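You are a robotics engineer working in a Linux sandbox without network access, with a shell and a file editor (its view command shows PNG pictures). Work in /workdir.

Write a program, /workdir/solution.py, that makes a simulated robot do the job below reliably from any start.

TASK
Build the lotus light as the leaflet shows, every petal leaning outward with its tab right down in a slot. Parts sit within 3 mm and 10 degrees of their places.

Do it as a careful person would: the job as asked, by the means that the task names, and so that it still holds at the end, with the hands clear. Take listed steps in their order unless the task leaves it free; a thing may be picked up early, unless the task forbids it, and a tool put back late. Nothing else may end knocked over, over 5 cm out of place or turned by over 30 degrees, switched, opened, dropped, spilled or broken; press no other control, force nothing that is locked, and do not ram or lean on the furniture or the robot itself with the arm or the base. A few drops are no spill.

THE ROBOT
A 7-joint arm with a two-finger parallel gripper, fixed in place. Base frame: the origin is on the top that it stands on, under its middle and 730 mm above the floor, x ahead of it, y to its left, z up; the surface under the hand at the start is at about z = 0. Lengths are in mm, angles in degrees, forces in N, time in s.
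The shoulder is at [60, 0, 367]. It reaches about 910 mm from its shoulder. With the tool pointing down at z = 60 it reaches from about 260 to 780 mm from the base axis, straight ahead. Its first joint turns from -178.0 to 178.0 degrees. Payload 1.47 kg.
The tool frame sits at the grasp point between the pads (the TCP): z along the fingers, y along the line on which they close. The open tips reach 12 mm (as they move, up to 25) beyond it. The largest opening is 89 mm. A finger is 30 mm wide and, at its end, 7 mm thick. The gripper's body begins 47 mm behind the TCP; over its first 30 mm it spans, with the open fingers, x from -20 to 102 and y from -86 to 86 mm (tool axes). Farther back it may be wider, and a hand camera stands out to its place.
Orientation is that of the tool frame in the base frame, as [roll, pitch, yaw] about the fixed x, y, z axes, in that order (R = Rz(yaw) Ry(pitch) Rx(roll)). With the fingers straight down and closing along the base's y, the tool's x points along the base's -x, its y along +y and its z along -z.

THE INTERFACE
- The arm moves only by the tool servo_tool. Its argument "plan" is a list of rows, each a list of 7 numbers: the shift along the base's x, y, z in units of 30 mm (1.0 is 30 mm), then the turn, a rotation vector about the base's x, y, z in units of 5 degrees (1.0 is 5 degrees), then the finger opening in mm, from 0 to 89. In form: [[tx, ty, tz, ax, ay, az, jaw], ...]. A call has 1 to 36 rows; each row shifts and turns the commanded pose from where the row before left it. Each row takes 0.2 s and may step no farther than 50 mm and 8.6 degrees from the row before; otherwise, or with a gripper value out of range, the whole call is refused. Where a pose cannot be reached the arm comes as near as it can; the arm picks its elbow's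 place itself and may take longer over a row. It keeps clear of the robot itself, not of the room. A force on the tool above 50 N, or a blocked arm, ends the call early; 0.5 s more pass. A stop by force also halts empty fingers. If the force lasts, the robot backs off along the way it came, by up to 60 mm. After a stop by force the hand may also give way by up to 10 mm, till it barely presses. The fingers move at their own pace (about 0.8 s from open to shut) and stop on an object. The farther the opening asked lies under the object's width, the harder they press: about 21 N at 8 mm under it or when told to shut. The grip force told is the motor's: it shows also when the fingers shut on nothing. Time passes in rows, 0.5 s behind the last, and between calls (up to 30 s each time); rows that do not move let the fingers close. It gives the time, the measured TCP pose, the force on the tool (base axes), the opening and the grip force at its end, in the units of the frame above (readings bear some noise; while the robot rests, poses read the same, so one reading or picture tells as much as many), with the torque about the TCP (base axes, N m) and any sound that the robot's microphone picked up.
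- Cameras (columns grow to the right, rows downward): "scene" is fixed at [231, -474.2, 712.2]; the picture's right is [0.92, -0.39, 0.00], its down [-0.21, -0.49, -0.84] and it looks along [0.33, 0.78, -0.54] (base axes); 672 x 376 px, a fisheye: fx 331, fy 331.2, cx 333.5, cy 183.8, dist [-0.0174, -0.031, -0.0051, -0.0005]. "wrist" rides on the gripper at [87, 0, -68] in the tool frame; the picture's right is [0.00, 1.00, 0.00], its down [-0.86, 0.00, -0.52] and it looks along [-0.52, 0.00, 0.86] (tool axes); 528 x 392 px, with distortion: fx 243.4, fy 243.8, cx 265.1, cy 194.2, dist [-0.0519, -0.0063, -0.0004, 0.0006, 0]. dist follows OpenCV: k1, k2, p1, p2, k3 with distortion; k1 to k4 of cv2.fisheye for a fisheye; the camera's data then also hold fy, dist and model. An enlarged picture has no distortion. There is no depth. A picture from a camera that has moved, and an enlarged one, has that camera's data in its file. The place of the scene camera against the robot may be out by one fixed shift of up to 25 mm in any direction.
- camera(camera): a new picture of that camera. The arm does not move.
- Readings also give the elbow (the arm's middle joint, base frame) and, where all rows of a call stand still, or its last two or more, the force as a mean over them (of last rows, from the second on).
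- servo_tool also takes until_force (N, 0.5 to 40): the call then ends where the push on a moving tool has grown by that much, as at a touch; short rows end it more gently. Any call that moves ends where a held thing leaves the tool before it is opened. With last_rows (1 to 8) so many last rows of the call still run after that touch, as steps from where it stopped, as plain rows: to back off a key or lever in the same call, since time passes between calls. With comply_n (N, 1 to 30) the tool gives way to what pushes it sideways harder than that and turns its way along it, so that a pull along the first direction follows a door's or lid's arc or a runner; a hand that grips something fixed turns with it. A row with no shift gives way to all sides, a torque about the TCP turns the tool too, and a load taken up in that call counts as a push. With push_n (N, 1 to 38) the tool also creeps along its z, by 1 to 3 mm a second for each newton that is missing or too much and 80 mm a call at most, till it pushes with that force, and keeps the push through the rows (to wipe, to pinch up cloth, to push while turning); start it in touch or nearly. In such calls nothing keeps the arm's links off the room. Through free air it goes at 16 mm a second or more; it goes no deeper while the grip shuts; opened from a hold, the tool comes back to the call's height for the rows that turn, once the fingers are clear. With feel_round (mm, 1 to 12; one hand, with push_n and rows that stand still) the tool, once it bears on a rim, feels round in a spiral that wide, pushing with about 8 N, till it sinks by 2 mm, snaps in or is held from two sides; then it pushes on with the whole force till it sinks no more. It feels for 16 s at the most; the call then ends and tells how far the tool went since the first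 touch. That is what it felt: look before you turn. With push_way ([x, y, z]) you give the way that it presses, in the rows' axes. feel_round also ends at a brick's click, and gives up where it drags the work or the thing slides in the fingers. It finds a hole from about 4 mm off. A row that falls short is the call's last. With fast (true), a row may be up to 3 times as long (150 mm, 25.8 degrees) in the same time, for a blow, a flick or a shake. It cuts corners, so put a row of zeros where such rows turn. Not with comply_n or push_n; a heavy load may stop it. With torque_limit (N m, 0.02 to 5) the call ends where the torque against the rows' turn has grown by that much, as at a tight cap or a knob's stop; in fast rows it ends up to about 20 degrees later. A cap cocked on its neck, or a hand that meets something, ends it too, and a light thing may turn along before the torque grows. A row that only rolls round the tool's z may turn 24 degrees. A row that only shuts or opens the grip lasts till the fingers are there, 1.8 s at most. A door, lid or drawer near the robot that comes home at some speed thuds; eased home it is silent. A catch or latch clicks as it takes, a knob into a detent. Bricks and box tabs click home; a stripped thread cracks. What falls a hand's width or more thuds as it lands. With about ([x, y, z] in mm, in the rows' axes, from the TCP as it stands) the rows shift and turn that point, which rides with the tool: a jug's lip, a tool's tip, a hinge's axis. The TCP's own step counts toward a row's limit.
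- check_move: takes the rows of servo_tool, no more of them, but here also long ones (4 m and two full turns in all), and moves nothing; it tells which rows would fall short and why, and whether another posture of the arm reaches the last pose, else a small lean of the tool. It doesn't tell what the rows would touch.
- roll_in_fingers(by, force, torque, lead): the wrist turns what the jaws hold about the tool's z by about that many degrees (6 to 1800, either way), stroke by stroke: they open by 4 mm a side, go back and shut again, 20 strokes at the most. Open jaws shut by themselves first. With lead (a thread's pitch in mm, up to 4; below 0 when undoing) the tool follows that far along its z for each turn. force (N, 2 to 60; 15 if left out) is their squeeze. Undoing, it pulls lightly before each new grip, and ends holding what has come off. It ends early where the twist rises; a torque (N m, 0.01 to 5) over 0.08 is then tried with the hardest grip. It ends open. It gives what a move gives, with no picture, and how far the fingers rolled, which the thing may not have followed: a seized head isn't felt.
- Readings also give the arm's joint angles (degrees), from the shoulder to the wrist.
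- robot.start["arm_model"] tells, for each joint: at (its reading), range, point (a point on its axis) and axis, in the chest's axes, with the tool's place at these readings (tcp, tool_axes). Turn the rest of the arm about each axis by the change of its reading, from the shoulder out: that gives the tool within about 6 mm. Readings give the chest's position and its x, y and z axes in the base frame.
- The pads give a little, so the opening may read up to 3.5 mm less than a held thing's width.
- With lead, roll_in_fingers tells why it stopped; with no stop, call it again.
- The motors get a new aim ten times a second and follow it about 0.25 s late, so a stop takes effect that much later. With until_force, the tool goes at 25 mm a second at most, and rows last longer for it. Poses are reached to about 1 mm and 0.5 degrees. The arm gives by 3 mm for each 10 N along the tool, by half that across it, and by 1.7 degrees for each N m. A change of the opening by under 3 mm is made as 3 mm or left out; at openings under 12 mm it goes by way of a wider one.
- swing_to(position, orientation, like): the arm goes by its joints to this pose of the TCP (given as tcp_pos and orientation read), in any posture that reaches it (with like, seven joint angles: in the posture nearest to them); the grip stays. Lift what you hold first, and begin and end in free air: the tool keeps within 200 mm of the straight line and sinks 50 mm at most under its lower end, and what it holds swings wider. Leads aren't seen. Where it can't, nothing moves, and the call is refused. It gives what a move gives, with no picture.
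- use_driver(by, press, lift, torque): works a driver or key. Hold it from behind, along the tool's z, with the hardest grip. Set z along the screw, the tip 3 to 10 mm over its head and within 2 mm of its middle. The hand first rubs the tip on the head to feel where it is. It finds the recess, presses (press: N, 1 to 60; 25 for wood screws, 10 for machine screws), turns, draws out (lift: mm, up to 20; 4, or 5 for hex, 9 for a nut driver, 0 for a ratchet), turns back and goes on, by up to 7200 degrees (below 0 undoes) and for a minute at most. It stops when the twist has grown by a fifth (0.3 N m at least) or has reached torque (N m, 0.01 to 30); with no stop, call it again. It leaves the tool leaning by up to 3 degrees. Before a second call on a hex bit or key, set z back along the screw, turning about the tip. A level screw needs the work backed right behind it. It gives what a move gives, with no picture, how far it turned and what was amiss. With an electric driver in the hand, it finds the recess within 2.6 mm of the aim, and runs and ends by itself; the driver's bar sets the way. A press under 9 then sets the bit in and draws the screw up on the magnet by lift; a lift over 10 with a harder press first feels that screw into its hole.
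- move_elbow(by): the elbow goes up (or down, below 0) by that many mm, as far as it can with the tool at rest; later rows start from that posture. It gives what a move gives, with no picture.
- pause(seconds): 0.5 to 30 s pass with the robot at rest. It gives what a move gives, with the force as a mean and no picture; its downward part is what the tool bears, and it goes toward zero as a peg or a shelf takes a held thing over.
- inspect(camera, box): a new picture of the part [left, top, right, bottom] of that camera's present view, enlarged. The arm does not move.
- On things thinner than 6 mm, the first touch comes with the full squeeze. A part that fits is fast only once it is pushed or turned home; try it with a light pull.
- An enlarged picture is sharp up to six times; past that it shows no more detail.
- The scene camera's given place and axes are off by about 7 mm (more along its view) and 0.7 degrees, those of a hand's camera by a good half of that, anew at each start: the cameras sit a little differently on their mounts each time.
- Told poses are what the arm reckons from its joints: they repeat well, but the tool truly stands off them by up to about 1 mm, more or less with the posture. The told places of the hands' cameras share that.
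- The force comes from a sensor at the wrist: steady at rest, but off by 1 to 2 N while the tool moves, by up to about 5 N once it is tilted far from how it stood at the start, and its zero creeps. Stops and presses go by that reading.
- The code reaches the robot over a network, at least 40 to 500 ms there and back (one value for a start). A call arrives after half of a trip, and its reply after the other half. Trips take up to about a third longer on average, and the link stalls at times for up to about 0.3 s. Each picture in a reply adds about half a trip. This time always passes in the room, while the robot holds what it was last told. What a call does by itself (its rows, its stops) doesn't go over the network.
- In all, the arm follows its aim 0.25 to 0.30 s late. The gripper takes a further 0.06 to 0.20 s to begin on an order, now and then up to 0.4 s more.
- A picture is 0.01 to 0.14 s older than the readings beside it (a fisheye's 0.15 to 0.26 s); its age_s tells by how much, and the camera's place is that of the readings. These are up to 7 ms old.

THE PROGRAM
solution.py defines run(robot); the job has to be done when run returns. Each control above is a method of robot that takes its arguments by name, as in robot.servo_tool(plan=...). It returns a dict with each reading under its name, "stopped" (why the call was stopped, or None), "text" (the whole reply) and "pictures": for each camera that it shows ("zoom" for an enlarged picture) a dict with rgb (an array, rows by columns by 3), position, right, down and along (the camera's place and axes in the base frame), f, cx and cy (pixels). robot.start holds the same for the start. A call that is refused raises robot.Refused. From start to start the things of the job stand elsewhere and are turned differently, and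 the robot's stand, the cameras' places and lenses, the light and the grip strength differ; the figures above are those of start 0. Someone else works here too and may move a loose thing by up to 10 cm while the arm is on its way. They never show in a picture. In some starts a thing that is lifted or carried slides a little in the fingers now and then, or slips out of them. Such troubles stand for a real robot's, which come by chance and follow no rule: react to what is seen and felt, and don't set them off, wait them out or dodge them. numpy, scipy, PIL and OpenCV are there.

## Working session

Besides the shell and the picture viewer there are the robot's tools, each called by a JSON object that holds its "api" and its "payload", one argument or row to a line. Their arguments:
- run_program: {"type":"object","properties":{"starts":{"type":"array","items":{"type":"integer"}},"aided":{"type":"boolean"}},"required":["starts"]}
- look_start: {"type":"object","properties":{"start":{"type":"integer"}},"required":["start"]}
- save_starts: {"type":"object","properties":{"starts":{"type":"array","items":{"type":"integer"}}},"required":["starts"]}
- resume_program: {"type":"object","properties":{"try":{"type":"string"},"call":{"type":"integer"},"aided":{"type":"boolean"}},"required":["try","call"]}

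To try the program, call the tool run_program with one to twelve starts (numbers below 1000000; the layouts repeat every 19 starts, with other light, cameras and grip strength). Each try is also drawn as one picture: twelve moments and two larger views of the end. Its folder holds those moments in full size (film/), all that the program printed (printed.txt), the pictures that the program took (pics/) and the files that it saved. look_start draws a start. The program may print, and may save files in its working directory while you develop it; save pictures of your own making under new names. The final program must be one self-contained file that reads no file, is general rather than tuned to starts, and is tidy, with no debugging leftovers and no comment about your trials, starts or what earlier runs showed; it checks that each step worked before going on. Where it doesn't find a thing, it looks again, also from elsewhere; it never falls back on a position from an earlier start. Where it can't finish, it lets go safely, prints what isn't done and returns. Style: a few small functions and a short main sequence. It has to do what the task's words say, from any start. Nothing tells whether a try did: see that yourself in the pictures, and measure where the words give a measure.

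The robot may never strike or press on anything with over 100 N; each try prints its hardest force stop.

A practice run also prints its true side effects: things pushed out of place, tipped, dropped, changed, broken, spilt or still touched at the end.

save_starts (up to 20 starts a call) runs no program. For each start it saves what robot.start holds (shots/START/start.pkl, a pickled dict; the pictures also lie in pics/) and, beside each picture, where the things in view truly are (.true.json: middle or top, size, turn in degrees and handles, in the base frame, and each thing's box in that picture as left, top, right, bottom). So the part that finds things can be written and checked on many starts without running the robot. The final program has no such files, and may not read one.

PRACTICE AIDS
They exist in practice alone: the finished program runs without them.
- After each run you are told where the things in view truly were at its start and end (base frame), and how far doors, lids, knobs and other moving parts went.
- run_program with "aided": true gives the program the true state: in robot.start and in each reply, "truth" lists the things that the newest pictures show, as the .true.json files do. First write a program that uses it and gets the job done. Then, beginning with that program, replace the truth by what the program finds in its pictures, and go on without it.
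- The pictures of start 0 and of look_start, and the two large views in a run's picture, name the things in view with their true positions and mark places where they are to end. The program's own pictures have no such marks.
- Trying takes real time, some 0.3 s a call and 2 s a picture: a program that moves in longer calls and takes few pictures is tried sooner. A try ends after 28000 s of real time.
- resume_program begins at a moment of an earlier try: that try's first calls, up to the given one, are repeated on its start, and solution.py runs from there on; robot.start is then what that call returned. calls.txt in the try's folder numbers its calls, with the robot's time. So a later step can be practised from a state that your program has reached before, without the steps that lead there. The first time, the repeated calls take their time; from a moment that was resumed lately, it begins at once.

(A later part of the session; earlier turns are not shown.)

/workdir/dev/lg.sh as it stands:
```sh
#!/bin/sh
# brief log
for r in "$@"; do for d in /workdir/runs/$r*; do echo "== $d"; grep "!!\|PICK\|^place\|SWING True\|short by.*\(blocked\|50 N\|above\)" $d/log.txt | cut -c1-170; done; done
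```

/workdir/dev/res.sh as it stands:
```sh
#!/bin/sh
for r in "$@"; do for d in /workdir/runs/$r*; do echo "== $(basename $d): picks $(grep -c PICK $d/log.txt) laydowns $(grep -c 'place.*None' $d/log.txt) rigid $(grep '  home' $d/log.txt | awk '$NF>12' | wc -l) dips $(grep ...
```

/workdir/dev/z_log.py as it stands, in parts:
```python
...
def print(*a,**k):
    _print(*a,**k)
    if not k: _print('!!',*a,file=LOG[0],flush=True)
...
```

```bash
cd /workdir; dev/res.sh 030; dev/lg.sh 030_start5
```

```text
== 030_start10: picks 18 laydowns 3 rigid 4 dips 1 swingF 7
261:!! Looking again: the pink petal is not in the fingers.
418:!! Looking again: the white petal is out of reach.
438:!! Looking again: the white petal is out of reach.
521:!! Looking again: the white petal is out of reach.
637:!! The lotus light is built.
== 030_start11: picks 12 laydowns 1 rigid 1 dips 0 swingF 7
512:!! The lotus light is built.
== 030_start5: picks 22 laydowns 5 rigid 5 dips 0 swingF 12
395:!! Looking again: the white petal is out of reach.
415:!! Looking again: the white petal is out of reach.
435:!! Looking again: the white petal is out of reach.
618:!! Looking again: the base is no longer where it was.
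686:!! Looking again: the base is no longer where it was.
743:!! Looking again: the pink petal does not sit right.
819:!! Looking again: the base is no longer where it was.
898:!! Looking again: the base is no longer where it was.
938:!! Looking again: the base is no longer where it was.
998:!! Looking again: the base is no longer where it was.
1027:!! Not in place: pink petal, pink petal, white petal.
== 030_start6: picks 14 laydowns 2 rigid 2 dips 0 swingF 16
281:!! Looking again: the pink petal does not sit right.
602:!! The lotus light is built.
== 030_start7: picks 12 laydowns 1 rigid 3 dips 0 swingF 13
528:!! The lotus light is built.
== 030_start8: picks 16 laydowns 3 rigid 2 dips 0 swingF 21
89:!! Looking again: the pink petal is not in the fingers.
268:SWING True [ 27. -50.   0. 135.  55.  -4. -25.] [ 16.  -7.  12. 123.  95. -35. -27.] [ 54. -47.  -8. 120. 103. -25. -84.] None
601:!! Looking again: the base is no longer where it was.
639:!! Looking again: the base is no longer where it was.
699:!! Looking again: the base is no longer where it was.
760:!! The lotus light is built.
== /workdir/runs/030_start5
PICK tea light [101.42 -62.44   6.3 ]<[14.6  0.2 -0.9] hold 0 [-5.    0.   18.06]<[0. 0. 0.] lean 0.94 4.57
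place tea light 0.10 True 0
PICK pink petal [-100.84  368.55   22.1 ]<[-89.3   1.6   0. ] hold 0 [ 6.   0.  12.5]<[  0. -20.   0.] lean 21.57 8.96
place pink petal -20.01 True 0
PICK pink petal [ 35.07 258.17  22.13]<[-89.6   0.7  -0.7] hold 0 [-5.   0.  12.5]<[ 0. -5.  0.] lean 5.69 10.30
place pink petal -3.48 True 0
PICK pink petal [ 80.5  369.69  22.22]<[-89.4   1.6   0.8] hold 0 [-5.   0.  12.5]<[ 0. -5.  0.] lean 6.70 11.39
place pink petal -4.03 True 0
PICK pink petal [-18.8  310.47  17.65]<[62.5 39.5 30. ] hold 4 [-12.    -0.    18.99]<[ 0. 50. -0.] lean 10.21 17.46
place pink petal 49.78 False None
PICK pink petal [-55.21 257.04  23.1 ]<[-89.3   2.3   0.7] hold 0 [-5.   0.  12.5]<[ 0. -5.  0.] lean 7.34 20.30
place pink petal -4.37 True 0
PICK pink petal [ 68.49 147.32  16.07]<[-120.8   52.    -0.2] hold 0 [-12.    0.   15.5]<[ 0. 25.  0.] lean 26.97 21.69
place pink petal 25.28 True 0
PICK white petal [-100.42 -331.12   22.16]<[-89.6   1.7  -0.4] hold 0 [-5.    0.   14.62]<[0. 0. 0.] lean 1.75 24.49
place white petal 0.48 True 0
PICK white petal [ -55.79 -230.83   22.19]<[-89.9   1.7  -0.5] hold 0 [ 6.    0.   14.62]<[0. 0. 0.] lean 1.81 25.87
place white petal 0.15 True 0
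PICK white petal [ -10.13 -330.6    22.14]<[-89.8   2.1  -0.1] hold 0 [ 6.    0.   14.62]<[0. 5. 0.] lean 2.92 27.25
!! Looking again: the white petal is out of reach.
PICK white petal [  -9.93 -330.03   22.15]<[-89.8   2.1   0.1] hold 0 [ 6.    0.   14.62]<[0. 5. 0.] lean 2.88 31.85
!! Looking again: the white petal is out of reach.
PICK white petal [  -9.78 -330.28   22.13]<[-89.8   2.1   0. ] hold 0 [ 6.    0.   14.62]<[0. 5. 0.] lean 2.90 36.56
!! Looking again: the white petal is out of reach.
PICK white petal [  -9.91 -330.54   22.15]<[-89.7   2.2   0.1] hold 0 [ 6.    0.   14.62]<[ 0. 10.  0.] lean 7.81 41.13
place white petal 12.59 True 0
PICK white petal [  35.77 -230.13   22.2 ]<[-90.    2.1   0.5] hold 0 [ 6.    0.   14.62]<[0. 0. 0.] lean 2.19 42.67
place white petal 0.24 True 0
PICK white petal [ 172.87 -327.39    8.02]<[153.7  65.8  14.5] hold 0 [-12.     0.    17.62]<[ 0. 10.  0.] lean 56.68 44.04
place white petal 8.88 True 0
PICK pink petal [ 8.26 31.23 26.54]<[35.6  1.9 -0.1] hold 0 [-5.   0.  12.5]<[ 0. -5.  0.] lean 6.91 52.54
place pink petal -3.64 True 0
!! Looking again: the base is no longer where it was.
place pink petal -3.72 True 1
PICK pink petal [  6.7  -31.42  26.55]<[-36.    2.1   0.2] hold 0 [-5.   0.  12.5]<[ 0. -5.  0.] lean 7.08 59.77
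place pink petal -3.07 True 0
!! Looking again: the base is no longer where it was.
place pink petal -3.22 True 0
!! Looking again: the pink petal does not sit right.
PICK pink petal [  8.75 -31.72  34.56]<[-37.4  21.3  -6.9] hold 0 [-5.   0.  12.5]<[0. 5. 0.] lean 17.59 71.99
place pink petal 4.74 True None
PICK pink petal [30.66 90.13 16.42]<[57.3 52.4 -0.5] hold 0 [-8.5  0.  17. ]<[0. 5. 0.] lean 47.37 78.67
place pink petal 4.65 True 0
!! Looking again: the base is no longer where it was.
place pink petal 5.46 True None
PICK pink petal [27.17 89.19 16.14]<[56.3 52.1 -1.3] hold 0 [-8.5  0.  18.5]<[ 0. -5.  0.] lean 57.06 92.12
place pink petal -5.06 True None
PICK pink petal [30.62 86.96 16.14]<[58.6 52.1  0.2] hold 0 [-8.5  0.  18.5]<[  0. -10.   0.] lean 62.06 102.83
place pink petal -10.12 True 0
!! Looking again: the base is no longer where it was.
place pink petal -10.24 True 0
!! Looking again: the base is no longer where it was.
place pink petal -8.78 True None
PICK pink petal [ 4.89 29.4  26.43]<[34.4  1.9  0.1] hold 0 [ 0.   0.  12.5]<[0. 0. 0.] lean 1.90 125.45
place pink petal -5.07 True 0
!! Looking again: the base is no longer where it was.
!! Not in place: pink petal, pink petal, white petal.
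```

```bash
cd /workdir; grep -n "" runs/030_start5/log.txt | grep -v "survey" | awk -F: '$1>535 && $1<600' | cut -c1-170; grep -n "" runs/030_start5/log.txt | grep -v "survey\|detect" | awk -F: '$1>385 && $1<445' | cut -c1-200
```

```text
536:  reach True [-72.  58.   5.  79. -66. -22.  38.]
537:photo 126 710.30 [ 471.1 -649.1  190.3]<[-30.  -56.2 169.6]
538:  seen [2.24 0.39 2.81]<[ 0.2  0.8 -0. ] 0.86
539:  move 711.90 short by [ 0.58 -0.89  2.01]  []
540:photo 127 711.90 [ 468.2 -647.8   77.3]<[-29.2 -56.8 168.9]
541:  seen [ 0.16 -0.28  2.78]<[ 0.3  1.8 -0. ] 0.91
542:  closed 34.60 3.60 [0.70 1.00 0.00]
543:  load 0.22
544:  grip 32.30 34.60 3.70
545:photo 128 727.00 [ 467.9 -646.4  189.2]<[-28.8 -57.8 168.5]
546:  held [ 1.04 -0.54  0.47]<[ 0.3 -1.   0. ] 0.90 34.60 3.70
547:  reach True [-53.   4.  -4. 135.  -4.  49. -18.]
548:  grip 32.30 34.60 4.10
549:photo 129 730.40 [ 268.8 -333.7  189.5]<[-35.7   9.  180. ]
550:  held [ 0.04  0.08 -0.05]<[0.2 0.3 0.2] 0.88 34.60 4.10
551:place white petal 8.88 True 0
552:photo 130 730.40 [ 268.8 -333.7  189.5]<[-35.7   9.  180. ]
553:  base [-0.37  0.67  0.02]<[0.1 0.  0. ] 0.91
554:  grip 32.30 34.60 2.70
555:photo 131 733.20 [ 267.6 -334.5   98. ]<[ -35.7    9.2 -179.9]
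556:  held [ 0.03 -0.03  0.08]<[-0.2  0.1 -0.2] 0.86 34.60 2.70
557:  base [0.51 0.1  0.06]<[-0.1 -0.   0. ] 0.93
558:  foot [-0.34  0.84 14.66]<[ 0.   0.2 -0.1] [0.20 0.20 -0.20]
559:  grip 32.30 34.60 3.80
560:photo 132 734.70 [ 268.2 -333.5   85.5]<[ -35.7    9.2 -179.8]
561:  held [ 0.09  0.07 -0.18]<[ 0.1 -0.1  0.2] 0.87 34.60 3.80
562:  base [ 0.29 -0.12 -0.02]<[-0.1  0.  -0. ] 0.93
563:  foot [0.07 0.06 2.01]<[ 0.2  0.1 -0.1] [0.40 0.50 -0.10]
564:  grip 32.30 34.60 2.90
565:photo 133 736.70 [ 268.3 -333.9   80.3]<[ -35.7    9.2 -179.9]
566:  held [-0.5  -0.06  0.03]<[-0.   1.1 -0.1] 0.88 34.60 2.90
567:  base [-0.11  0.01 -0.04]<[ 0.2  0.  -0. ] 0.75
568:  foot [-0.99  0.14 -3.12]<[-0.   1.2 -0.1] [0.20 0.10 -0.30]
569:  move 738.90 short by [ 0.07 -0.2   2.02] stopped in row 5: the force on the tool changed by as much as was aske []
570:  home [-0.17  0.05  0.52]<[-0.  -0.  -0.1] [0.10 -0.20 0.60] 34.60 3.50
571:photo 134 741.80 [ 267.9 -333.4  110.2]<[-35.7  10.2 180. ]
572:  base [-0.09  0.84 -0.04]<[0.1 0.  0. ] 0.53
573:  base [-0.42  0.05  0.33]<[ 0.6 -0.  -0. ] 0.50
574:  sits white petal [1.7  0.84 0.16]<[ 0.2 -1.2  0.3] 0.79
575:photo 135 746.20 [ 370.5 -289.3  327.9]<[ 35.8  15.1 180. ]
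576:photo 136 748.50 [ 287.2 -248.2  327. ]<[ 90.9  15.2 179.8]
577:photo 137 758.10 [ 206.  -291.1  328. ]<[ 145.8   15.  -180. ]
578:  base [-1.84  0.54 -0.03]<[-0.1  0.   0. ] 0.54
579:  base [-2.    1.27 -1.26]<[ 0.   0.2 -0.1] 0.47
580:  found base [-1.92  1.3  -1.38]<[ 0.  0. -0.] 0.47
581:  sits tea light [-0.37 -0.42  0.84]<[0.3 0.2 1.7] 0.63
582:  sits pink petal [-0.26 -0.13  1.99]<[-0.9  1.9  0.1] 0.62
583:  sits pink petal [-0.25  0.23  2.17]<[-0.   2.2 -0.2] 0.62
584:  sits pink petal [ 1.02  0.67 -0.26]<[-0.5  1.3  0.5] 0.66
585:  sits pink petal [ 1.07 -0.35  0.62]<[-0.4  2.3 -0.2] 0.73
586:  sits pink petal [ 1.05 -1.11  1.99]<[-0.1  1.9 -0.2] 0.62
587:  sits white petal [1.02 0.3  2.2 ]<[ 0.2  1.  -0.6] 0.57
588:  sits white petal [-0.66 -0.17  2.65]<[-0.2  2.1  0.5] 0.58
589:  sits white petal [0.31 0.76 1.81]<[-0.1  2.5 -0.2] 0.70
590:  sits white petal [ 1.13 -0.33  1.22]<[ 0.1  1.  -0.7] 0.68
591:  sits white petal [ 0.6  -0.33  0.38]<[ 0.1  0.5 -1. ] 0.60
592:detect pink petal [ 339.24 -298.05   39.  ] [ 331.41 -318.1    26.54]<[36.5  1.9 -0.1] [0.57 0.57 0.41] 0.77
593:detect white petal [ 255.24 -319.05   54.  ] [ 260.08 -331.09   24.45]<[145.3   2.9  -0.6] [0.48 0.42 0.39] 0.36
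594:detect white petal [ 297.24 -305.05   54.  ] [ 298.74 -317.72   27.55]<[73.6  2.6 -4.2] [0.49 0.50 0.48] 0.36
595:detect white petal [ 248.24 -333.05   39.  ] [ 260.77 -330.72   27.48]<[144.5   1.6   1.1] [0.41 0.40 0.49] 0.45
597:PICK pink petal [ 8.26 31.23 26.54]<[35.6  1.9 -0.1] hold 0 [-5.   0.  12.5]<[ 0. -5.  0.] lean 6.91 52.54
598:  reach True [-78.   5.  34. 137. -15.  41. 110.]
599:photo 138 768.50 [ 347.9 -305.9  189.7]<[-143.3   -6.9 -179.8]
386:  held [ 0.32  0.06 -0.19]<[-0.2 -0.3 -0. ] 0.86 33.80 3.60
387:  base [-0.04 -0.2   0.11]<[-0.2 -0.  -0. ] 0.96
388:  foot [-0.08 -0.35 -3.63]<[ 0.2 -0.1 -0.2] [0.00 -0.60 -0.30]
389:  move 540.50 short by [0.02 0.26 1.19] stopped in row 4: the force on the tool changed by as much as was aske []
390:  home [ 0.18  0.08 -0.36]<[ 0.2 -0.2 -0.2] [1.00 -1.00 0.20] 33.80 3.60
391:photo 97 543.10 [ 335.3 -348.4  110.3]<[-178.8    0.5 -180. ]
392:  base [-0.11  0.32 -0.05]<[-0.  0. -0.] 0.97
393:  sits white petal [ 0.24 -0.13  0.28]<[ 0.4 -0.2  0.1] 0.86
394:PICK white petal [ -10.13 -330.6    22.14]<[-89.8   2.1  -0.1] hold 0 [ 6.    0.   14.62]<[0. 5. 0.] lean 2.92 27.25
395:!! Looking again: the white petal is out of reach.
396:photo 98 555.50 [ 315.7 -579.1  328.2]<[  90.7   14.9 -179.9]
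397:photo 99 564.90 [ 234.8 -623.4  328. ]<[145.8  14.8 179.9]
398:photo 100 572.90 [ 252.5 -673.6  337.3]<[ -4.4 -14.9 180. ]
414:PICK white petal [  -9.93 -330.03   22.15]<[-89.8   2.1   0.1] hold 0 [ 6.    0.   14.62]<[0. 5. 0.] lean 2.88 31.85
415:!! Looking again: the white petal is out of reach.
416:photo 101 580.00 [ 314.8 -578.6  328. ]<[  90.8   15.1 -179.9]
417:photo 102 589.40 [ 233.6 -622.6  328.9]<[ 145.8   14.8 -179.9]
418:photo 103 597.50 [ 251.8 -673.8  337.1]<[  -4.3  -15.  -179.8]
434:PICK white petal [  -9.78 -330.28   22.13]<[-89.8   2.1   0. ] hold 0 [ 6.    0.   14.62]<[0. 5. 0.] lean 2.90 36.56
435:!! Looking again: the white petal is out of reach.
436:photo 104 604.70 [ 314.8 -578.9  328.8]<[ 90.9  15.2 179.9]
437:photo 105 614.10 [ 232.9 -623.   327.3]<[145.9  14.8 179.8]
438:photo 106 622.00 [ 251.7 -674.5  337.1]<[ -4.  -14.8 179.9]
```

```bash
cd /workdir; f(){ echo "== $1"; grep -n "" runs/$1/log.txt | grep -v "survey\|detect" | awk -F: -v a=$2 -v b=$3 '$1>=a && $1<=b' | cut -c1-190; }; f 030_start8 68 125; f 030_start10 243 300; f 030_start6 252 310
```

```text
== 030_start8
78:PICK pink petal [-71.76 235.56  18.48]<[31.4 32.6 -5. ] hold 0 [-5.   0.  12.5]<[0. 5. 0.] lean 27.95 10.02
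79:  reach True [  51.   30.    8.   99.    3.   78. -156.]
80:photo 25 143.90 [282.2 407.5 189.5]<[-147.5  -27.6 -175.2]
81:  seen [-1.46  1.91 -1.15]<[-0.6  1.8 -0.1] 0.87
82:photo 26 146.00 [280.2 408.3  85. ]<[-148.2  -29.5 -174.7]
83:  seen [-1.22  1.09 -1.  ]<[-0.4  2.3  0.1] 0.89
84:  move 152.90 short by [-1.35  3.86  2.56]  []
85:  closed 47.60 4.80 [-1.50 3.10 4.10]
86:  move 159.00 short by [ 0.39 -1.18  0.24] stopped in row 7: the held thing left the tool; the commanded pose is  []
87:  load 0.15
88:  grip 46.42 46.00 0.10
89:!! Looking again: the pink petal is not in the fingers.
90:photo 27 172.80 [362.2 466.5 328. ]<[ 35.5  15.  179.9]
91:photo 28 175.20 [279.6 508.4 327.8]<[ 90.7  14.9 179.9]
92:photo 29 177.70 [198.7 464.8 328.4]<[ 145.9   15.1 -179.9]
102:PICK pink petal [ 35.42 258.82  22.12]<[-90.5   1.3   0.3] hold 0 [-5.   0.  12.5]<[ 0. -5.  0.] lean 6.30 13.76
103:  reach True [ 65.  13. -13. 127.  12.  35. -48.]
104:photo 30 185.20 [359.9 391.  189.6]<[ 90.6  -6.4 179.7]
105:  seen [ 1.76 -0.83 -0.74]<[ 0.4 -0.6 -0.1] 0.81
106:photo 31 187.00 [359.3 390.6 105.5]<[ 90.7  -5.7 179.9]
107:  seen [ 1.32 -1.17 -0.41]<[ 0.5  0.  -0. ] 0.80
108:  closed 55.50 23.80 [-0.30 -0.20 2.10]
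109:  closed 55.50 24.20 [-0.80 -0.50 2.30]
110:  closed 55.50 23.60 [-0.50 -0.80 2.30]
111:  load 0.24
112:  grip 46.42 55.50 23.90
113:photo 32 222.00 [358.6 389.  189.3]<[ 91.1  -6.2 179.7]
114:  held [-0.18  0.03  0.5 ]<[0.6 1.2 0. ] 0.82 55.50 23.90
115:SWING False [  75.   28.  -53.  119. -153.  -51.  -30.] [ 66.  20. -29. 123. -72.  -6. -39.] [ 66.  20. -29. 123. -72.  -6. -39.] None
116:SWING False [  72.   24.  -42.  121. -112.  -30.  -34.] [ 66.  20. -29. 123. -72.  -6. -39.] [ 66.  20. -29. 123. -72.  -6. -39.] None
117:  reach True [  76.   28.  -54.  119. -152.  -52.  -31.]
118:  grip 46.42 55.50 24.30
119:photo 33 231.10 [347.4 193.9 189. ]<[-143.7   -3.9  179.8]
120:  held [ 0.23  0.15 -0.15]<[-0.1 -0.1  0.1] 0.81 55.50 24.30
121:place pink petal -3.85 True 0
122:photo 34 231.10 [347.4 193.9 189. ]<[-143.7   -3.9  179.8]
123:  base [ 0.28 -1.58  0.11]<[-0.  0. -0.] 0.96
124:  grip 46.42 55.50 24.00
125:photo 35 234.30 [347.4 192.5  92.3]<[-143.7   -3.9 -179.9]
== 030_start10
243:  grip 46.42 47.60 2.60
244:photo 64 358.20 [ 373.4 -233.1  190.6]<[  58.6  -22.4 -179.6]
245:  held [-0.32 -0.04  0.18]<[-0.1  0.8  0.3] 0.84 47.60 2.60
246:photo 65 370.90 [ 437.  -201.2  328.9]<[ 35.3  15.  179.7]
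247:photo 66 373.20 [ 354.6 -160.8  329.4]<[ 90.5  15.2 179.9]
248:photo 67 375.60 [ 274.7 -203.8  328.7]<[145.6  15.  179.8]
251:PICK pink petal [32.49 88.5  15.95]<[57.4 51.8  0.5] hold 0 [-12.    0.   15.5]<[ 0. 10.  0.] lean 41.84 21.31
252:  reach True [  4.   9. -20. 137. -45.  58. 138.]
253:photo 68 387.80 [ 375.5 -229.3  190.6]<[-122.   -41.9  179.5]
254:  seen [0.06 0.97 0.29]<[-0.1  0.6  0.1] 0.87
255:photo 69 389.50 [ 374.7 -228.7   77.4]<[-122.3  -42.5  179.5]
256:  seen [0.48 0.07 0.41]<[-0.   0.8  0.1] 0.83
257:  closed 47.60 3.00 [-0.40 0.40 3.10]
258:  load 0.22
259:  move 405.70 short by [0.16 0.46 1.2 ] stopped in row 4: the held thing left the tool; the commanded pose is  []
260:  grip 46.42 46.00 0.10
261:!! Looking again: the pink petal is not in the fingers.
262:photo 70 415.40 [ 456.8 -169.6  329.6]<[  35.5   15.  -179.9]
263:photo 71 417.60 [ 374.8 -128.7  328.7]<[ 90.6  15.1 179.9]
264:photo 72 420.10 [ 293.5 -171.7  328.9]<[ 145.8   15.  -179.9]
267:PICK pink petal [66.41 84.91 16.07]<[80.  52.   0.3] hold 0 [-12.    0.   15.5]<[0. 5. 0.] lean 46.97 22.79
268:  reach True [-23.  34.  24. 125. 108. -65. -24.]
269:photo 73 427.70 [ 396.6 -224.8  190. ]<[-99.3 -47.2 179.6]
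270:  seen [-0.25  1.42 -0.02]<[0.  0.5 0.1] 0.86
271:photo 74 429.40 [ 395.3 -224.5   78.2]<[-99.4 -47.3 179.5]
272:  seen [-0.08  0.45 -0.36]<[0.  0.8 0.1] 0.85
273:  closed 48.10 2.80 [-0.20 1.00 2.60]
274:  load 0.15
275:  grip 46.42 47.60 2.50
276:photo 75 444.10 [ 395.4 -224.1  189.9]<[-99.3 -47.6 179.6]
277:  held [-0.43  0.34 -0.51]<[ 0.7 -0.3 -0.1] 0.84 47.60 2.50
278:place pink petal 4.74 True None
279:  reach True [-24.  41.  22. 112. 122. -74. -22.]
280:  grip 46.42 47.60 2.30
281:photo 76 446.40 [ 375.9 -224.   190.2]<[-122.2  -47.3 -179.3]
282:  held [-0.02 -0.03 -0.02]<[-0.  -0.2 -0.2] 0.85 47.60 2.30
283:photo 77 459.10 [ 435.5 -199.5  328.8]<[  35.9   15.  -179.8]
284:photo 78 461.40 [ 353.8 -158.9  328.7]<[ 90.8  15.1 179.9]
285:photo 79 463.80 [ 273.6 -202.   328.5]<[145.7  15.  180. ]
288:PICK pink petal [31.46 89.25 16.07]<[58.2 52.   0. ] hold 0 [-12.    0.   15.5]<[ 0. 20.  0.] lean 31.97 24.98
289:  reach True [-24.  30.  13. 114. 136. -58. -39.]
290:photo 80 472.10 [ 372.1 -228.7  190.3]<[-121.2  -32.1  179.9]
291:  seen [0.2  1.07 0.14]<[0.1 0.2 0.1] 0.86
292:photo 81 473.80 [ 370.8 -228.6   78.6]<[-121.1  -32.2  179.8]
293:  seen [0.26 0.32 0.14]<[0.1 0.5 0.1] 0.84
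294:  closed 48.10 3.30 [-0.20 0.50 2.80]
295:  load -0.04
296:  grip 46.42 47.60 2.20
297:photo 82 488.60 [ 371.8 -228.   190.2]<[-121.   -32.7  179.8]
298:  held [-1.15 -0.07  0.6 ]<[0.6 0.7 0.2] 0.83 47.60 2.20
299:SWING False [-46.  19.  13. 123.  70.   1. -13.] [-24.  31.  14. 114. 135. -59. -38.] [-24.  31.  14. 114. 135. -59. -38.] None
300:SWING False [-46.  19.  13. 123.  70.   1. -13.] [-35.  25.  13. 117. 104. -29. -27.] [-35.  25.  13. 117. 104. -29. -27.] None
== 030_start6
252:SWING False [ 36.   5.   7. 139.  67.  -2. -18.] [ 80.  34.  19. 114. 138. -68. -21.] [ 80.  34.  19. 114. 138. -68. -21.] None
253:SWING False [ 36.   5.   7. 139.  67.  -2. -18.] [ 57.  20.  14. 126. 102. -36. -20.] [ 57.  20.  14. 126. 102. -36. -20.] None
254:  reach True [ -8. -23.  -6. 163.  -5.  64. -15.]
255:  grip 46.42 47.60 2.70
256:photo 64 313.10 [239.6 -51.7 190.1]<[   6.3   22.7 -174.7]
257:  held [-0.27  0.04  0.07]<[-0.1  0.1  0.1] 0.60 47.60 2.70
258:place pink petal 22.85 True 0
259:photo 65 313.10 [239.6 -51.7 190.1]<[   6.3   22.7 -174.7]
260:  base [-1.12  0.67 -0.01]<[ 0.1 -0.   0. ] 0.93
261:  grip 46.42 47.60 2.50
262:photo 66 314.60 [238.2 -51.8 103.2]<[   6.4   23.  -174.7]
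263:  held [-0.12 -0.01  0.09]<[-0.2 -0.1 -0.1] 0.73 47.60 2.50
264:  base [ 0.1  -0.3   0.13]<[-0. -0.  0.] 0.95
265:  foot [ 0.6  -0.26 14.42]<[-0.3 -0.2  0.1] [1.20 0.40 0.60]
266:  grip 46.42 47.60 2.40
267:photo 67 315.80 [238.3 -52.3  91.3]<[   6.4   22.8 -174.7]
268:  held [-0.28  0.05  0.17]<[0.  0.2 0.1] 0.77 47.60 2.40
269:  base [ 0.02 -0.29 -0.06]<[ 0. -0.  0.] 0.92
270:  foot [0.46 0.23 2.74]<[-0.3  0.1  0.2] [1.10 -0.60 0.50]
271:  grip 46.42 47.60 2.40
272:photo 68 317.50 [238.6 -52.3  84.6]<[   6.4   22.8 -174.7]
273:  held [-1.02 -0.    0.76]<[ 0.   1.7 -0. ] 0.62 47.60 2.40
274:  base [ 0.15  0.12 -0.06]<[-0. -0.  0.] 0.97
275:  foot [-1.34  0.42 -3.13]<[-0.2  1.9  0.2] [0.60 -0.10 1.50]
276:  move 318.80 short by [ 0.13 -0.53 10.72] stopped in row 3: the force on the tool changed by as much as was aske []
277:  home [-1.07  0.52  9.18]<[-0.1  1.1 -0. ] [0.90 -0.10 0.60] 47.20 2.20
278:photo 69 321.20 [238.9 -52.5 123.5]<[   6.6   23.4 -174.4]
279:  base [-0.04 -0.18 -0.  ]<[0. 0. 0.] 0.99
280:  sits pink petal [ 0.52 -1.66  7.01]<[ 1.  -0.5 -0.3] 0.15
281:!! Looking again: the pink petal does not sit right.
282:photo 70 323.80 [371.7   6.9 328.7]<[  35.4   14.9 -179.9]
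283:photo 71 325.40 [288.8  47.7 328.6]<[ 90.5  15.1 180. ]
284:photo 72 328.90 [343.6 -88.2 337.5]<[ 145.5  -15.1 -179.8]
285:  base [-0.87 -0.1  -0.12]<[-0.1  0.   0. ] 0.77
286:  sits tea light [-0.03 -0.29  0.49]<[0.2 0.6 0.4] 0.79
287:  sits pink petal [ 0.17 -0.38  0.78]<[ 0.1  2.4 -0.2] 0.77
288:  sits pink petal [ 0.94  0.38 -0.05]<[0.2 0.7 0.2] 0.87
289:  sits pink petal [0.21 0.3  0.82]<[-0.1  2.2  0.1] 0.88
290:  sits pink petal [ 0.23 -0.34  0.47]<[-0.   2.  -0.5] 0.81
293:PICK pink petal [-103.64   -3.7    32.99]<[-175.8   69.3    1.3] hold 0 [ 6.  0. 17.]<[ 0. 80.  0.] lean 10.66 20.90
294:  reach True [  63.  -31.  -62.  161.  145.  -53. -150.]
295:photo 73 338.70 [185.5 -56.1 190.4]<[  3.1  10.6 179.7]
296:  seen [ 0.27 -1.05  0.18]<[-0.3 -0.  -0.3] 0.79
297:photo 74 340.10 [185.1 -55.7  82.4]<[  3.6  11.  180. ]
298:  seen [ 0.13 -1.16  0.33]<[-0.5  0.  -0.2] 0.84
299:  closed 47.60 2.90 [0.50 -0.40 2.90]
300:  load 0.70
301:  grip 46.42 47.60 2.50
302:photo 75 355.00 [184.8 -55.9 190.1]<[  3.6  10.5 180. ]
303:  held [-0.29  0.23 -0.61]<[ 0.9 -0.1 -0.1] 0.69 47.60 2.50
304:place pink petal 79.99 False None
305:  reach True [ 20.  29.  14. 113. 142. -59. 140.]
306:  grip 46.42 47.60 2.80
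307:photo 76 365.00 [423.3  72.3 190.1]<[  99.4   28.1 -179. ]
308:  held [-0.38 -0.18 -0.16]<[0.1 0.1 0. ] 0.74 47.60 2.80
309:photo 77 376.40 [499.5 162.7 329. ]<[ 35.1  14.9 179.8]
310:photo 78 378.10 [416.6 204.5 328.6]<[ 90.4  14.9 179.9]
```

```bash
cd /workdir; f(){ echo "== $1"; grep -n "" runs/$1/log.txt | grep -v "survey\|detect\|SWING\|grip" | awk -F: -v a=$2 -v b=$3 '$1>=a && $1<=b' | cut -c1-190; }; f 030_start8 570 760 | grep -v "sits"
```

```text
== 030_start8
570:photo 135 850.20 [303.4 198.  189.9]<[-107.5  -20.7 -179.1]
571:  seen [-1.36 -0.1  -1.38]<[-0.5 -0.6  1.2] 0.81
572:photo 136 852.00 [304.6 196.7 118.8]<[-107.7  -20.2  179.9]
573:  seen [-0.77 -0.38 -2.22]<[-0.4 -0.8  1.3] 0.84
574:  closed 34.00 4.70 [-0.80 0.70 3.80]
575:  load 0.11
577:photo 137 873.20 [304.2 195.9 189.6]<[-107.7  -19.6  179.9]
578:  held [-0.21 -0.5  -0.36]<[-0.4  0.9 -0.1] 0.80 33.50 4.00
579:  reach True [ 12.  -4.  33. 145.  -8.  56. 156.]
581:photo 138 874.90 [304.1 196.9 190. ]<[-106.5  -18.9 -179.9]
582:  held [ 0.22  0.05 -0.43]<[0.1 0.1 0.1] 0.81 33.50 4.00
583:place white petal -19.07 True 0
584:photo 139 874.90 [304.1 196.9 190. ]<[-106.5  -18.9 -179.9]
585:  base [-0.56 -0.71 -0.09]<[-0.5  0.  -0. ] 0.72
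587:photo 140 877.90 [303.3 195.5 102.9]<[-107.   -19.1 -180. ]
588:  held [ 0.03 -0.08  0.15]<[0.5 0.7 0.2] 0.79 33.50 4.10
589:  base [ 0.1   0.28 -0.03]<[-0.1  0.  -0. ] 0.74
590:  foot [-0.42  0.51 14.52]<[0.7 0.9 0.3] [-0.60 0.20 0.80]
592:photo 141 880.00 [303.8 195.   91.1]<[-107.6  -18.5 -179.7]
593:  held [ 0.6   0.   -0.64]<[-0.4 -1.8 -0.3] 0.78 33.50 4.20
594:  base [ 0.05 -0.24 -0.  ]<[-0.1  0.  -0. ] 0.91
595:  foot [ 1.33 -0.19  1.94]<[-0.1 -1.4 -0.3] [-0.60 0.00 1.10]
597:photo 142 881.60 [304.2 195.2  91.1]<[-107.6  -20.  -179.9]
598:  held [-0.4   0.03 -0.15]<[-0.1  1.3 -0. ] 0.79 33.50 3.80
599:  base [-0. -0.  0.]<[0. 0. 0.] 0
600:  base [ 0.59 -0.08  0.59]<[0. 0. 0.] 0.53
601:!! Looking again: the base is no longer where it was.
602:photo 143 889.20 [371.3 208.8 329.2]<[ 35.8  14.9 179.9]
603:photo 144 891.70 [288.5 249.9 328.5]<[  90.8   15.2 -180. ]
604:photo 145 894.10 [207.6 206.9 328.5]<[145.9  15.  179.9]
605:  base [ 0.44  0.35 -0.23]<[ 0. -0. -0.] 0.72
617:  reach True [ 46.  -4.  -2. 145. -11.  56. 159.]
619:photo 146 905.20 [304.9 195.8 189.6]<[-107.1  -18.6 -180. ]
620:  held [ 0.09  0.06 -0.4 ]<[-0.1  0.1  0. ] 0.83 33.50 4.30
621:place white petal -18.71 True 0
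622:photo 147 905.20 [304.9 195.8 189.6]<[-107.1  -18.6 -180. ]
623:  base [-0.46 -0.26 -0.22]<[-0.1  0.  -0. ] 0.72
625:photo 148 907.90 [303.5 194.5 103.6]<[-107.2  -18.8  179.9]
626:  held [ 0.13 -0.1   0.16]<[0.4 0.4 0.1] 0.79 33.50 4.10
627:  base [-0.09 -0.24  0.02]<[ 0.1 -0.   0. ] 0.79
628:  foot [-0.2   0.25 14.53]<[0.4 0.7 0.2] [-0.80 0.30 1.10]
630:photo 149 909.80 [303.7 194.   92.1]<[-107.7  -18.  -179.7]
631:  held [ 0.21  0.13 -0.51]<[-0.4 -0.8 -0.1] 0.78 33.50 4.30
632:  base [0.14 0.12 0.02]<[ 0.1 -0.  -0. ] 0.95
633:  foot [ 0.69 -0.25  2.32]<[-0.4 -0.9 -0.3] [-0.90 -0.10 0.70]
635:photo 150 912.20 [303.2 195.1  85.6]<[-107.2  -18.6  179.9]
636:  held [ 0.32 -0.07 -0.33]<[ 0.  -0.5 -0.1] 0.86 33.50 4.60
637:  base [-0.17  0.36 -0.01]<[-0.1  0.   0. ] 0.44
638:  base [0.35 0.42 0.69]<[-0.1  0.  -0. ] 0.51
639:!! Looking again: the base is no longer where it was.
640:photo 151 919.80 [370.6 209.3 328.6]<[ 35.9  14.9 179.8]
641:photo 152 922.10 [288.7 250.3 328.8]<[ 90.8  15.1 179.7]
642:photo 153 924.60 [208.2 206.7 328.6]<[ 146.1   15.  -179.9]
643:  base [0.58 0.25 0.01]<[ 0. -0. -0.] 0.73
655:place white petal -19.48 True None
656:  reach True [  -8.   16.  -16.  132.   52.   76. -153.]
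658:photo 154 930.70 [428.9  15.7 189.3]<[ 94.9 -54.6 179.5]
659:  held [ 0.13 -0.07 -0.34]<[ 0.2 -0.  -0.1] 0.88 33.50 3.80
660:photo 155 945.50 [506.7 113.2 328.9]<[  35.9   15.  -179.8]
661:photo 156 947.90 [424.  155.2 328.1]<[ 91.1  14.9 180. ]
662:photo 157 950.60 [343.  111.6 328.3]<[145.8  15.  179.7]
669:PICK white petal [ 100.76 -106.02   11.73]<[-87.5  72.8   0.9] hold 0 [-12.     0.    19.12]<[ 0. 15.  0.] lean 57.77 50.48
670:  reach True [ -23.   17.   -4.  132.   51.   76. -153.]
671:photo 158 957.90 [428.3   4.8 190.1]<[ 93.1 -57.7 179.4]
672:  seen [-0.1   0.63  0.32]<[-0.   0.7  0.4] 0.92
673:photo 159 960.70 [428.4   4.1  77.9]<[ 92.9 -58.6 179.3]
674:  seen [ 0.22 -0.73  0.34]<[0.  1.4 0.4] 0.93
675:  closed 33.50 3.90 [1.10 0.60 -1.10]
676:  load 0.03
678:photo 160 977.70 [426.5   4.4 190.3]<[ 93.  -59.  179.2]
679:  held [-0.6  -0.76 -0.44]<[ 0.7  0.2 -0.3] 0.86 33.50 4.20
682:  reach True [ -57.   -6.   73.  146. -143.  -32.  -86.]
684:photo 161 990.30 [298.1 174.3 189.7]<[-108.1   15.4  179.9]
685:  held [0.23 0.11 0.03]<[-0.1  0.1  0.1] 0.85 33.50 4.20
686:place white petal 15.10 True 0
687:photo 162 990.30 [298.1 174.3 189.7]<[-108.1   15.4  179.9]
688:  base [-0.45 -0.36  0.16]<[-0.1 -0.   0. ] 0.86
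690:photo 163 994.20 [297.  173.   97.9]<[-108.1   15.3  179.8]
691:  held [ 0.29 -0.06 -0.07]<[ 0.3 -0.5 -0.2] 0.89 33.50 3.90
692:  base [-0.46  0.74  0.08]<[-0. -0.  0.] 0.93
693:  foot [-0.34 -0.46 13.7 ]<[ 0.3 -0.5 -0.1] [0.20 0.30 -0.30]
695:photo 164 996.00 [296.6 173.1  86.8]<[-108.6   14.8  179.9]
696:  held [ 0.02 -0.03 -0.05]<[ 0.3 -0.1  0.1] 0.78 33.50 4.30
697:  base [0.32 0.11 0.01]<[-0.1 -0.  -0. ] 0.33
698:  base [ 0.57 -0.52  0.68]<[-0.2  0.   0. ] 0.50
699:!! Looking again: the base is no longer where it was.
702:photo 165 1007.60 [370.4 209.6 329. ]<[  35.7   15.1 -179.9]
703:photo 166 1009.90 [288.  250.8 328.8]<[ 90.7  14.9 180. ]
704:photo 167 1012.40 [207.4 206.9 328.4]<[145.8  15.  179.9]
705:  base [ 0.49 -0.05 -0.24]<[-0.1 -0.  -0. ] 0.72
717:  reach True [ -5. -35.  44. 168.  57.  40.  99.]
719:photo 168 1019.90 [297.2 173.5 190.3]<[-108.9   15.   179.9]
720:  held [-0.15  0.06  0.04]<[-0.4  0.5  0. ] 0.85 33.50 3.80
721:place white petal 14.69 True 0
722:photo 169 1019.90 [297.2 173.5 190.3]<[-108.9   15.   179.9]
723:  base [ 0.61 -1.26  0.23]<[-0. -0.  0.] 0.85
725:photo 170 1022.90 [297.9 172.6  98.6]<[-108.3   15.4 -180. ]
726:  held [ 0.19 -0.08 -0.07]<[-0.2 -0.4 -0.1] 0.86 33.50 4.20
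727:  base [-0.39  1.05  0.05]<[ 0.1 -0.  -0. ] 0.94
728:  foot [-0.27 -0.99 14.3 ]<[-0.2 -0.5 -0.2] [0.40 0.40 0.00]
730:photo 171 1024.80 [297.6 173.6  87.6]<[-107.9   14.8  179.7]
731:  held [ 0.11 -0.   -0.1 ]<[ 0.2 -0.2  0.1] 0.78 33.50 4.10
732:  base [-0.1  -0.07  0.03]<[-0.3 -0.   0. ] 0.67
733:  foot [0.41 0.08 3.07]<[ 0.8 -0.   0.1] [0.50 0.10 -0.10]
735:photo 172 1027.40 [297.8 173.   80.4]<[-108.5   14.8  179.7]
736:  held [-0.86  0.01  0.39]<[ 0.2  1.4 -0. ] 0.77 33.50 4.50
737:  base [-0.02 -0.56 -0.07]<[-0.3 -0.  -0. ] 0.83
738:  foot [-0.78 -0.07 -3.66]<[0.6 1.4 0.1] [0.50 0.30 -0.40]
739:  move 1030.10 short by [0.39 0.82 2.15] stopped in row 5: the force on the tool changed by as much as was aske []
740:  home [ 0.75 -0.08  0.62]<[0.2 0.2 0. ] [0.50 0.50 -0.60] 33.50 4.50
741:photo 173 1033.00 [297.4 172.9 109.8]<[-108.9   15.9  179.9]
742:  base [ 0.26  0.38 -0.07]<[-0.5 -0.   0. ] 0.82
744:photo 174 1039.20 [371.7 208.8 328.6]<[ 36.1  15.1 180. ]
745:photo 175 1041.40 [289.6 250.7 328.2]<[ 91.   14.8 179.8]
746:photo 176 1043.80 [208.2 206.5 328.1]<[146.1  15.1 179.8]
747:  base [ 0.24  0.34 -0.19]<[ 0.1 -0.  -0. ] 0.70
760:!! The lotus light is built.
```

```bash
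cd /workdir; cat dev/vis.py; grep -h "  sits [pw]" runs/0{27,28,29,30}*/log.txt | python3 -c "
import sys,re,numpy as np
R={'pink':[],'white':[]}
for l in sys.stdin:
    n=[float(x) for x in re.findall(r'-?\d+\.?\d*',l)]
    if len(n)==7 and n[6]>0.8: R[l.split()[1]].append(n)
for k,v in R.items(): v=np.array(v); print(k,len(v),np.median(v,0),v.std(0).round(2))
"; grep -n "found base\|^survey" runs/030_start8/log.txt | cut -c1-60 | head -30; grep -n "" runs/030_start8/log.txt | sed -n 548,569p | cut -c1-150
```

```text
import sys,glob,pickle,time; sys.path.insert(0,'/workdir/dev')
from lotus import *
np.set_printoptions(precision=2,suppress=True,linewidth=180)
def load(fs,eye=None):
    ps=[pickle.load(open(f,'rb')) for f in fs]; eye=eye or Eye(ps[0],ps[0]['tcp']); return [View(p,p['tcp'],eye) for p in ps],ps
def draw(v,items,img=None,sq=1):
    im=np.uint8(v.rgb[...,::-1]).copy() if img is None else img
    for shape,T in items:
        T=T@np.diag([1,sq,1,1]); P,S,C=shape.outline(placed(inv(T),v.pose[:3,3])[0])
        for u in v.project(placed(T,P)):
            if np.abs(u).max()<3000: cv2.circle(im,tuple(int(k) for k in u*16),12,(0,255,255),-1,cv2.LINE_AA,shift=4)
    return im
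def sheet(tiles,n,out='/tmp/m1.png',k=1):
    h=max(t.shape[0] for t in tiles); w=max(t.shape[1] for t in tiles); tiles=[np.pad(t,((0,h-t.shape[0]),(0,w-t.shape[1]),(0,0))) for t in tiles]
    while len(tiles)%n: tiles.append(tiles[0]*0)
    m=np.vstack([np.hstack(tiles[i:i+n]) for i in range(0,len(tiles),n)]); cv2.imwrite(out,cv2.resize(m,None,fx=k,fy=k,interpolation=cv2.INTER_AREA))
def grey(views):
    c=np.concatenate([v.chroma[(v.contrast[...,0]>35)&(v.contrast[...,0]<85)] for v in views]); H,a,b=np.histogram2d(c[:,0],c[:,1],bins=40,range=[[-.02,.18],[-.05,.3]]); i,j=np.unravel_index(H.argmax(),H.shape); return np.array([a[i]+.0025,b[j]+.004])
def cmap(v):
    c=v.colours; return np.uint8(np.clip(c['pink'][...,None]*[200,0,255]+c['white'][...,None]*[255,255,255]+c['collar'][...,None]*[0,220,255]+c['green'][...,None]*[0,160,0]+c['board'][...,None]*[90,30,30],0,255))
def ang(T): return Rotation.from_matrix(T[:3,:3]).as_euler('ZYX',degrees=True)
NAMES={p.name:p for p in (PINK,WHITE,LIGHT)}
class E: pass
def loadv(f,eye=None):
    d=pickle.load(open(f,'rb')); v=View.__new__(View); v.rgb=d['rgb'].astype(np.float32); v.hand=d['hand']; v.width=d['width']; v.told=d['told']; v.f=d['f']; v.middle=d['middle']; v.size=np.array(v.rgb.shape[1::-1])
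    if eye is None: eye=E(); eye.mount=d['mount']; eye.grey=d['grey']
    v.eye=eye; v.d=d; return v
def run_views(run):
    fs=sorted(glob.glob(f'/workdir/runs/{run}*/v*.pkl')); e=loadv(fs[-1]).eye; return [loadv(f,e) for f in fs]
def dots(v,P,im,c=(0,255,255)):
    for u in v.project(P):
        if np.abs(u).max()<3000: cv2.circle(im,tuple(int(k) for k in u*16),16,c,-1,cv2.LINE_AA,shift=4)
    return im
def bgr(v): return np.uint8(v.rgb[...,::-1]).copy()
def label(im,t): cv2.putText(im,str(t),(4,18),0,.6,(0,255,255),2); return im
pink 141 [ 0.48 -0.06  0.18  0.    1.8   0.    0.86] [0.29 0.46 0.44 0.44 0.62 0.31 0.03]
white 90 [0.265 0.035 0.665 0.2   0.6   0.    0.86 ] [0.38 0.32 0.35 0.39 0.87 0.2  0.03]
17:survey [386.97  87.54  25.  ] [[tea light [130.98 -65.58 
77:survey [315.35 458.37  25.  ] [[white petal [ -58.67 -232
101:survey [281.  408.4  25. ] [[white petal [ -59.37 -232.4
175:survey [430.68 -45.5   25.  ] [[pink petal [-161.55  343
320:survey [299.22 310.63  25.  ] [[white petal [ -59.25 -23
567:survey [287.68 150.76  25.  ] [[white petal [-25.11  33.
616:survey [289.89 150.41  25.  ] []
654:survey [289.91 150.38  25.  ] []
668:survey [425.64  55.55  25.  ] [[white petal [ 100.76 -10
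716:survey [289.57 151.01  25.  ] []
759:survey [290.43 150.51  25.  ] []
548:photo 131 822.80 [253.  124.7 110.5]<[ 37.    6.9 179.7]
549:  base [-0.64 -0.02  0.11]<[-0.2  0.   0. ] 0.62
550:  sits white petal [-0.44 -0.18  0.71]<[ 0.4 -0.3  0.1] 0.88
551:photo 132 830.00 [368.1 209.5 328.8]<[ 36.   15.  179.9]
552:photo 133 832.30 [286.  251.  328.6]<[  91.    15.  -179.9]
553:photo 134 834.80 [205.9 207.2 328.4]<[146.1  15.  179.9]
554:  base [2.61 0.31 0.01]<[ 0.9 -0.   0. ] 0.60
555:  sits tea light [ 0.27 -0.01  0.59]<[-0.1  0.1 -0.6] 0.78
556:  sits pink petal [ 0.32 -0.83  1.11]<[ 0.4  1.4 -0.5] 0.80
557:  sits pink petal [ 0.29 -0.06  0.35]<[-0.9  1.7 -0.2] 0.75
558:  sits pink petal [ 0.22 -0.7   0.46]<[-0.8  1.6 -0. ] 0.83
559:  sits pink petal [-0.04 -0.13  0.59]<[-1.8  1.5 -0.4] 0.81
560:  sits pink petal [ 0.11 -1.08  0.92]<[0.3 1.7 0.2] 0.83
561:  sits white petal [ 0.41 -0.26  1.66]<[-0.2  1.4 -0.5] 0.82
562:  sits white petal [ 0.6  -0.05  3.02]<[-0.5  0.7 -1. ] 0.68
563:  sits white petal [ 0.06 -0.48  0.42]<[-0.1 -0.5 -0.4] 0.77
564:  sits white petal [-0.42 -0.34  0.94]<[-1.   0.1  0.5] 0.80
565:  sits white petal [ 0.19 -0.67  1.13]<[ 0.   0.6 -0.3] 0.80
566:detect white petal [295.68 193.76  54.  ] [300.04 183.24  29.13]<[72.7  0.6 -1.1] [0.59 0.60 0.57] 0.30
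567:survey [287.68 150.76  25.  ] [[white petal [-25.11  33.04  29.13]<[71.9  0.6 -1.1]]]
568:PICK white petal [-25.11  33.04  29.13]<[71.9  0.6 -1.1] hold 0 [ 0.    0.   19.12]<[  0. -20.   0.] lean 20.65 42.13
569:  reach True [ 12.  -3.  34. 143. -10.  58. 159.]
```

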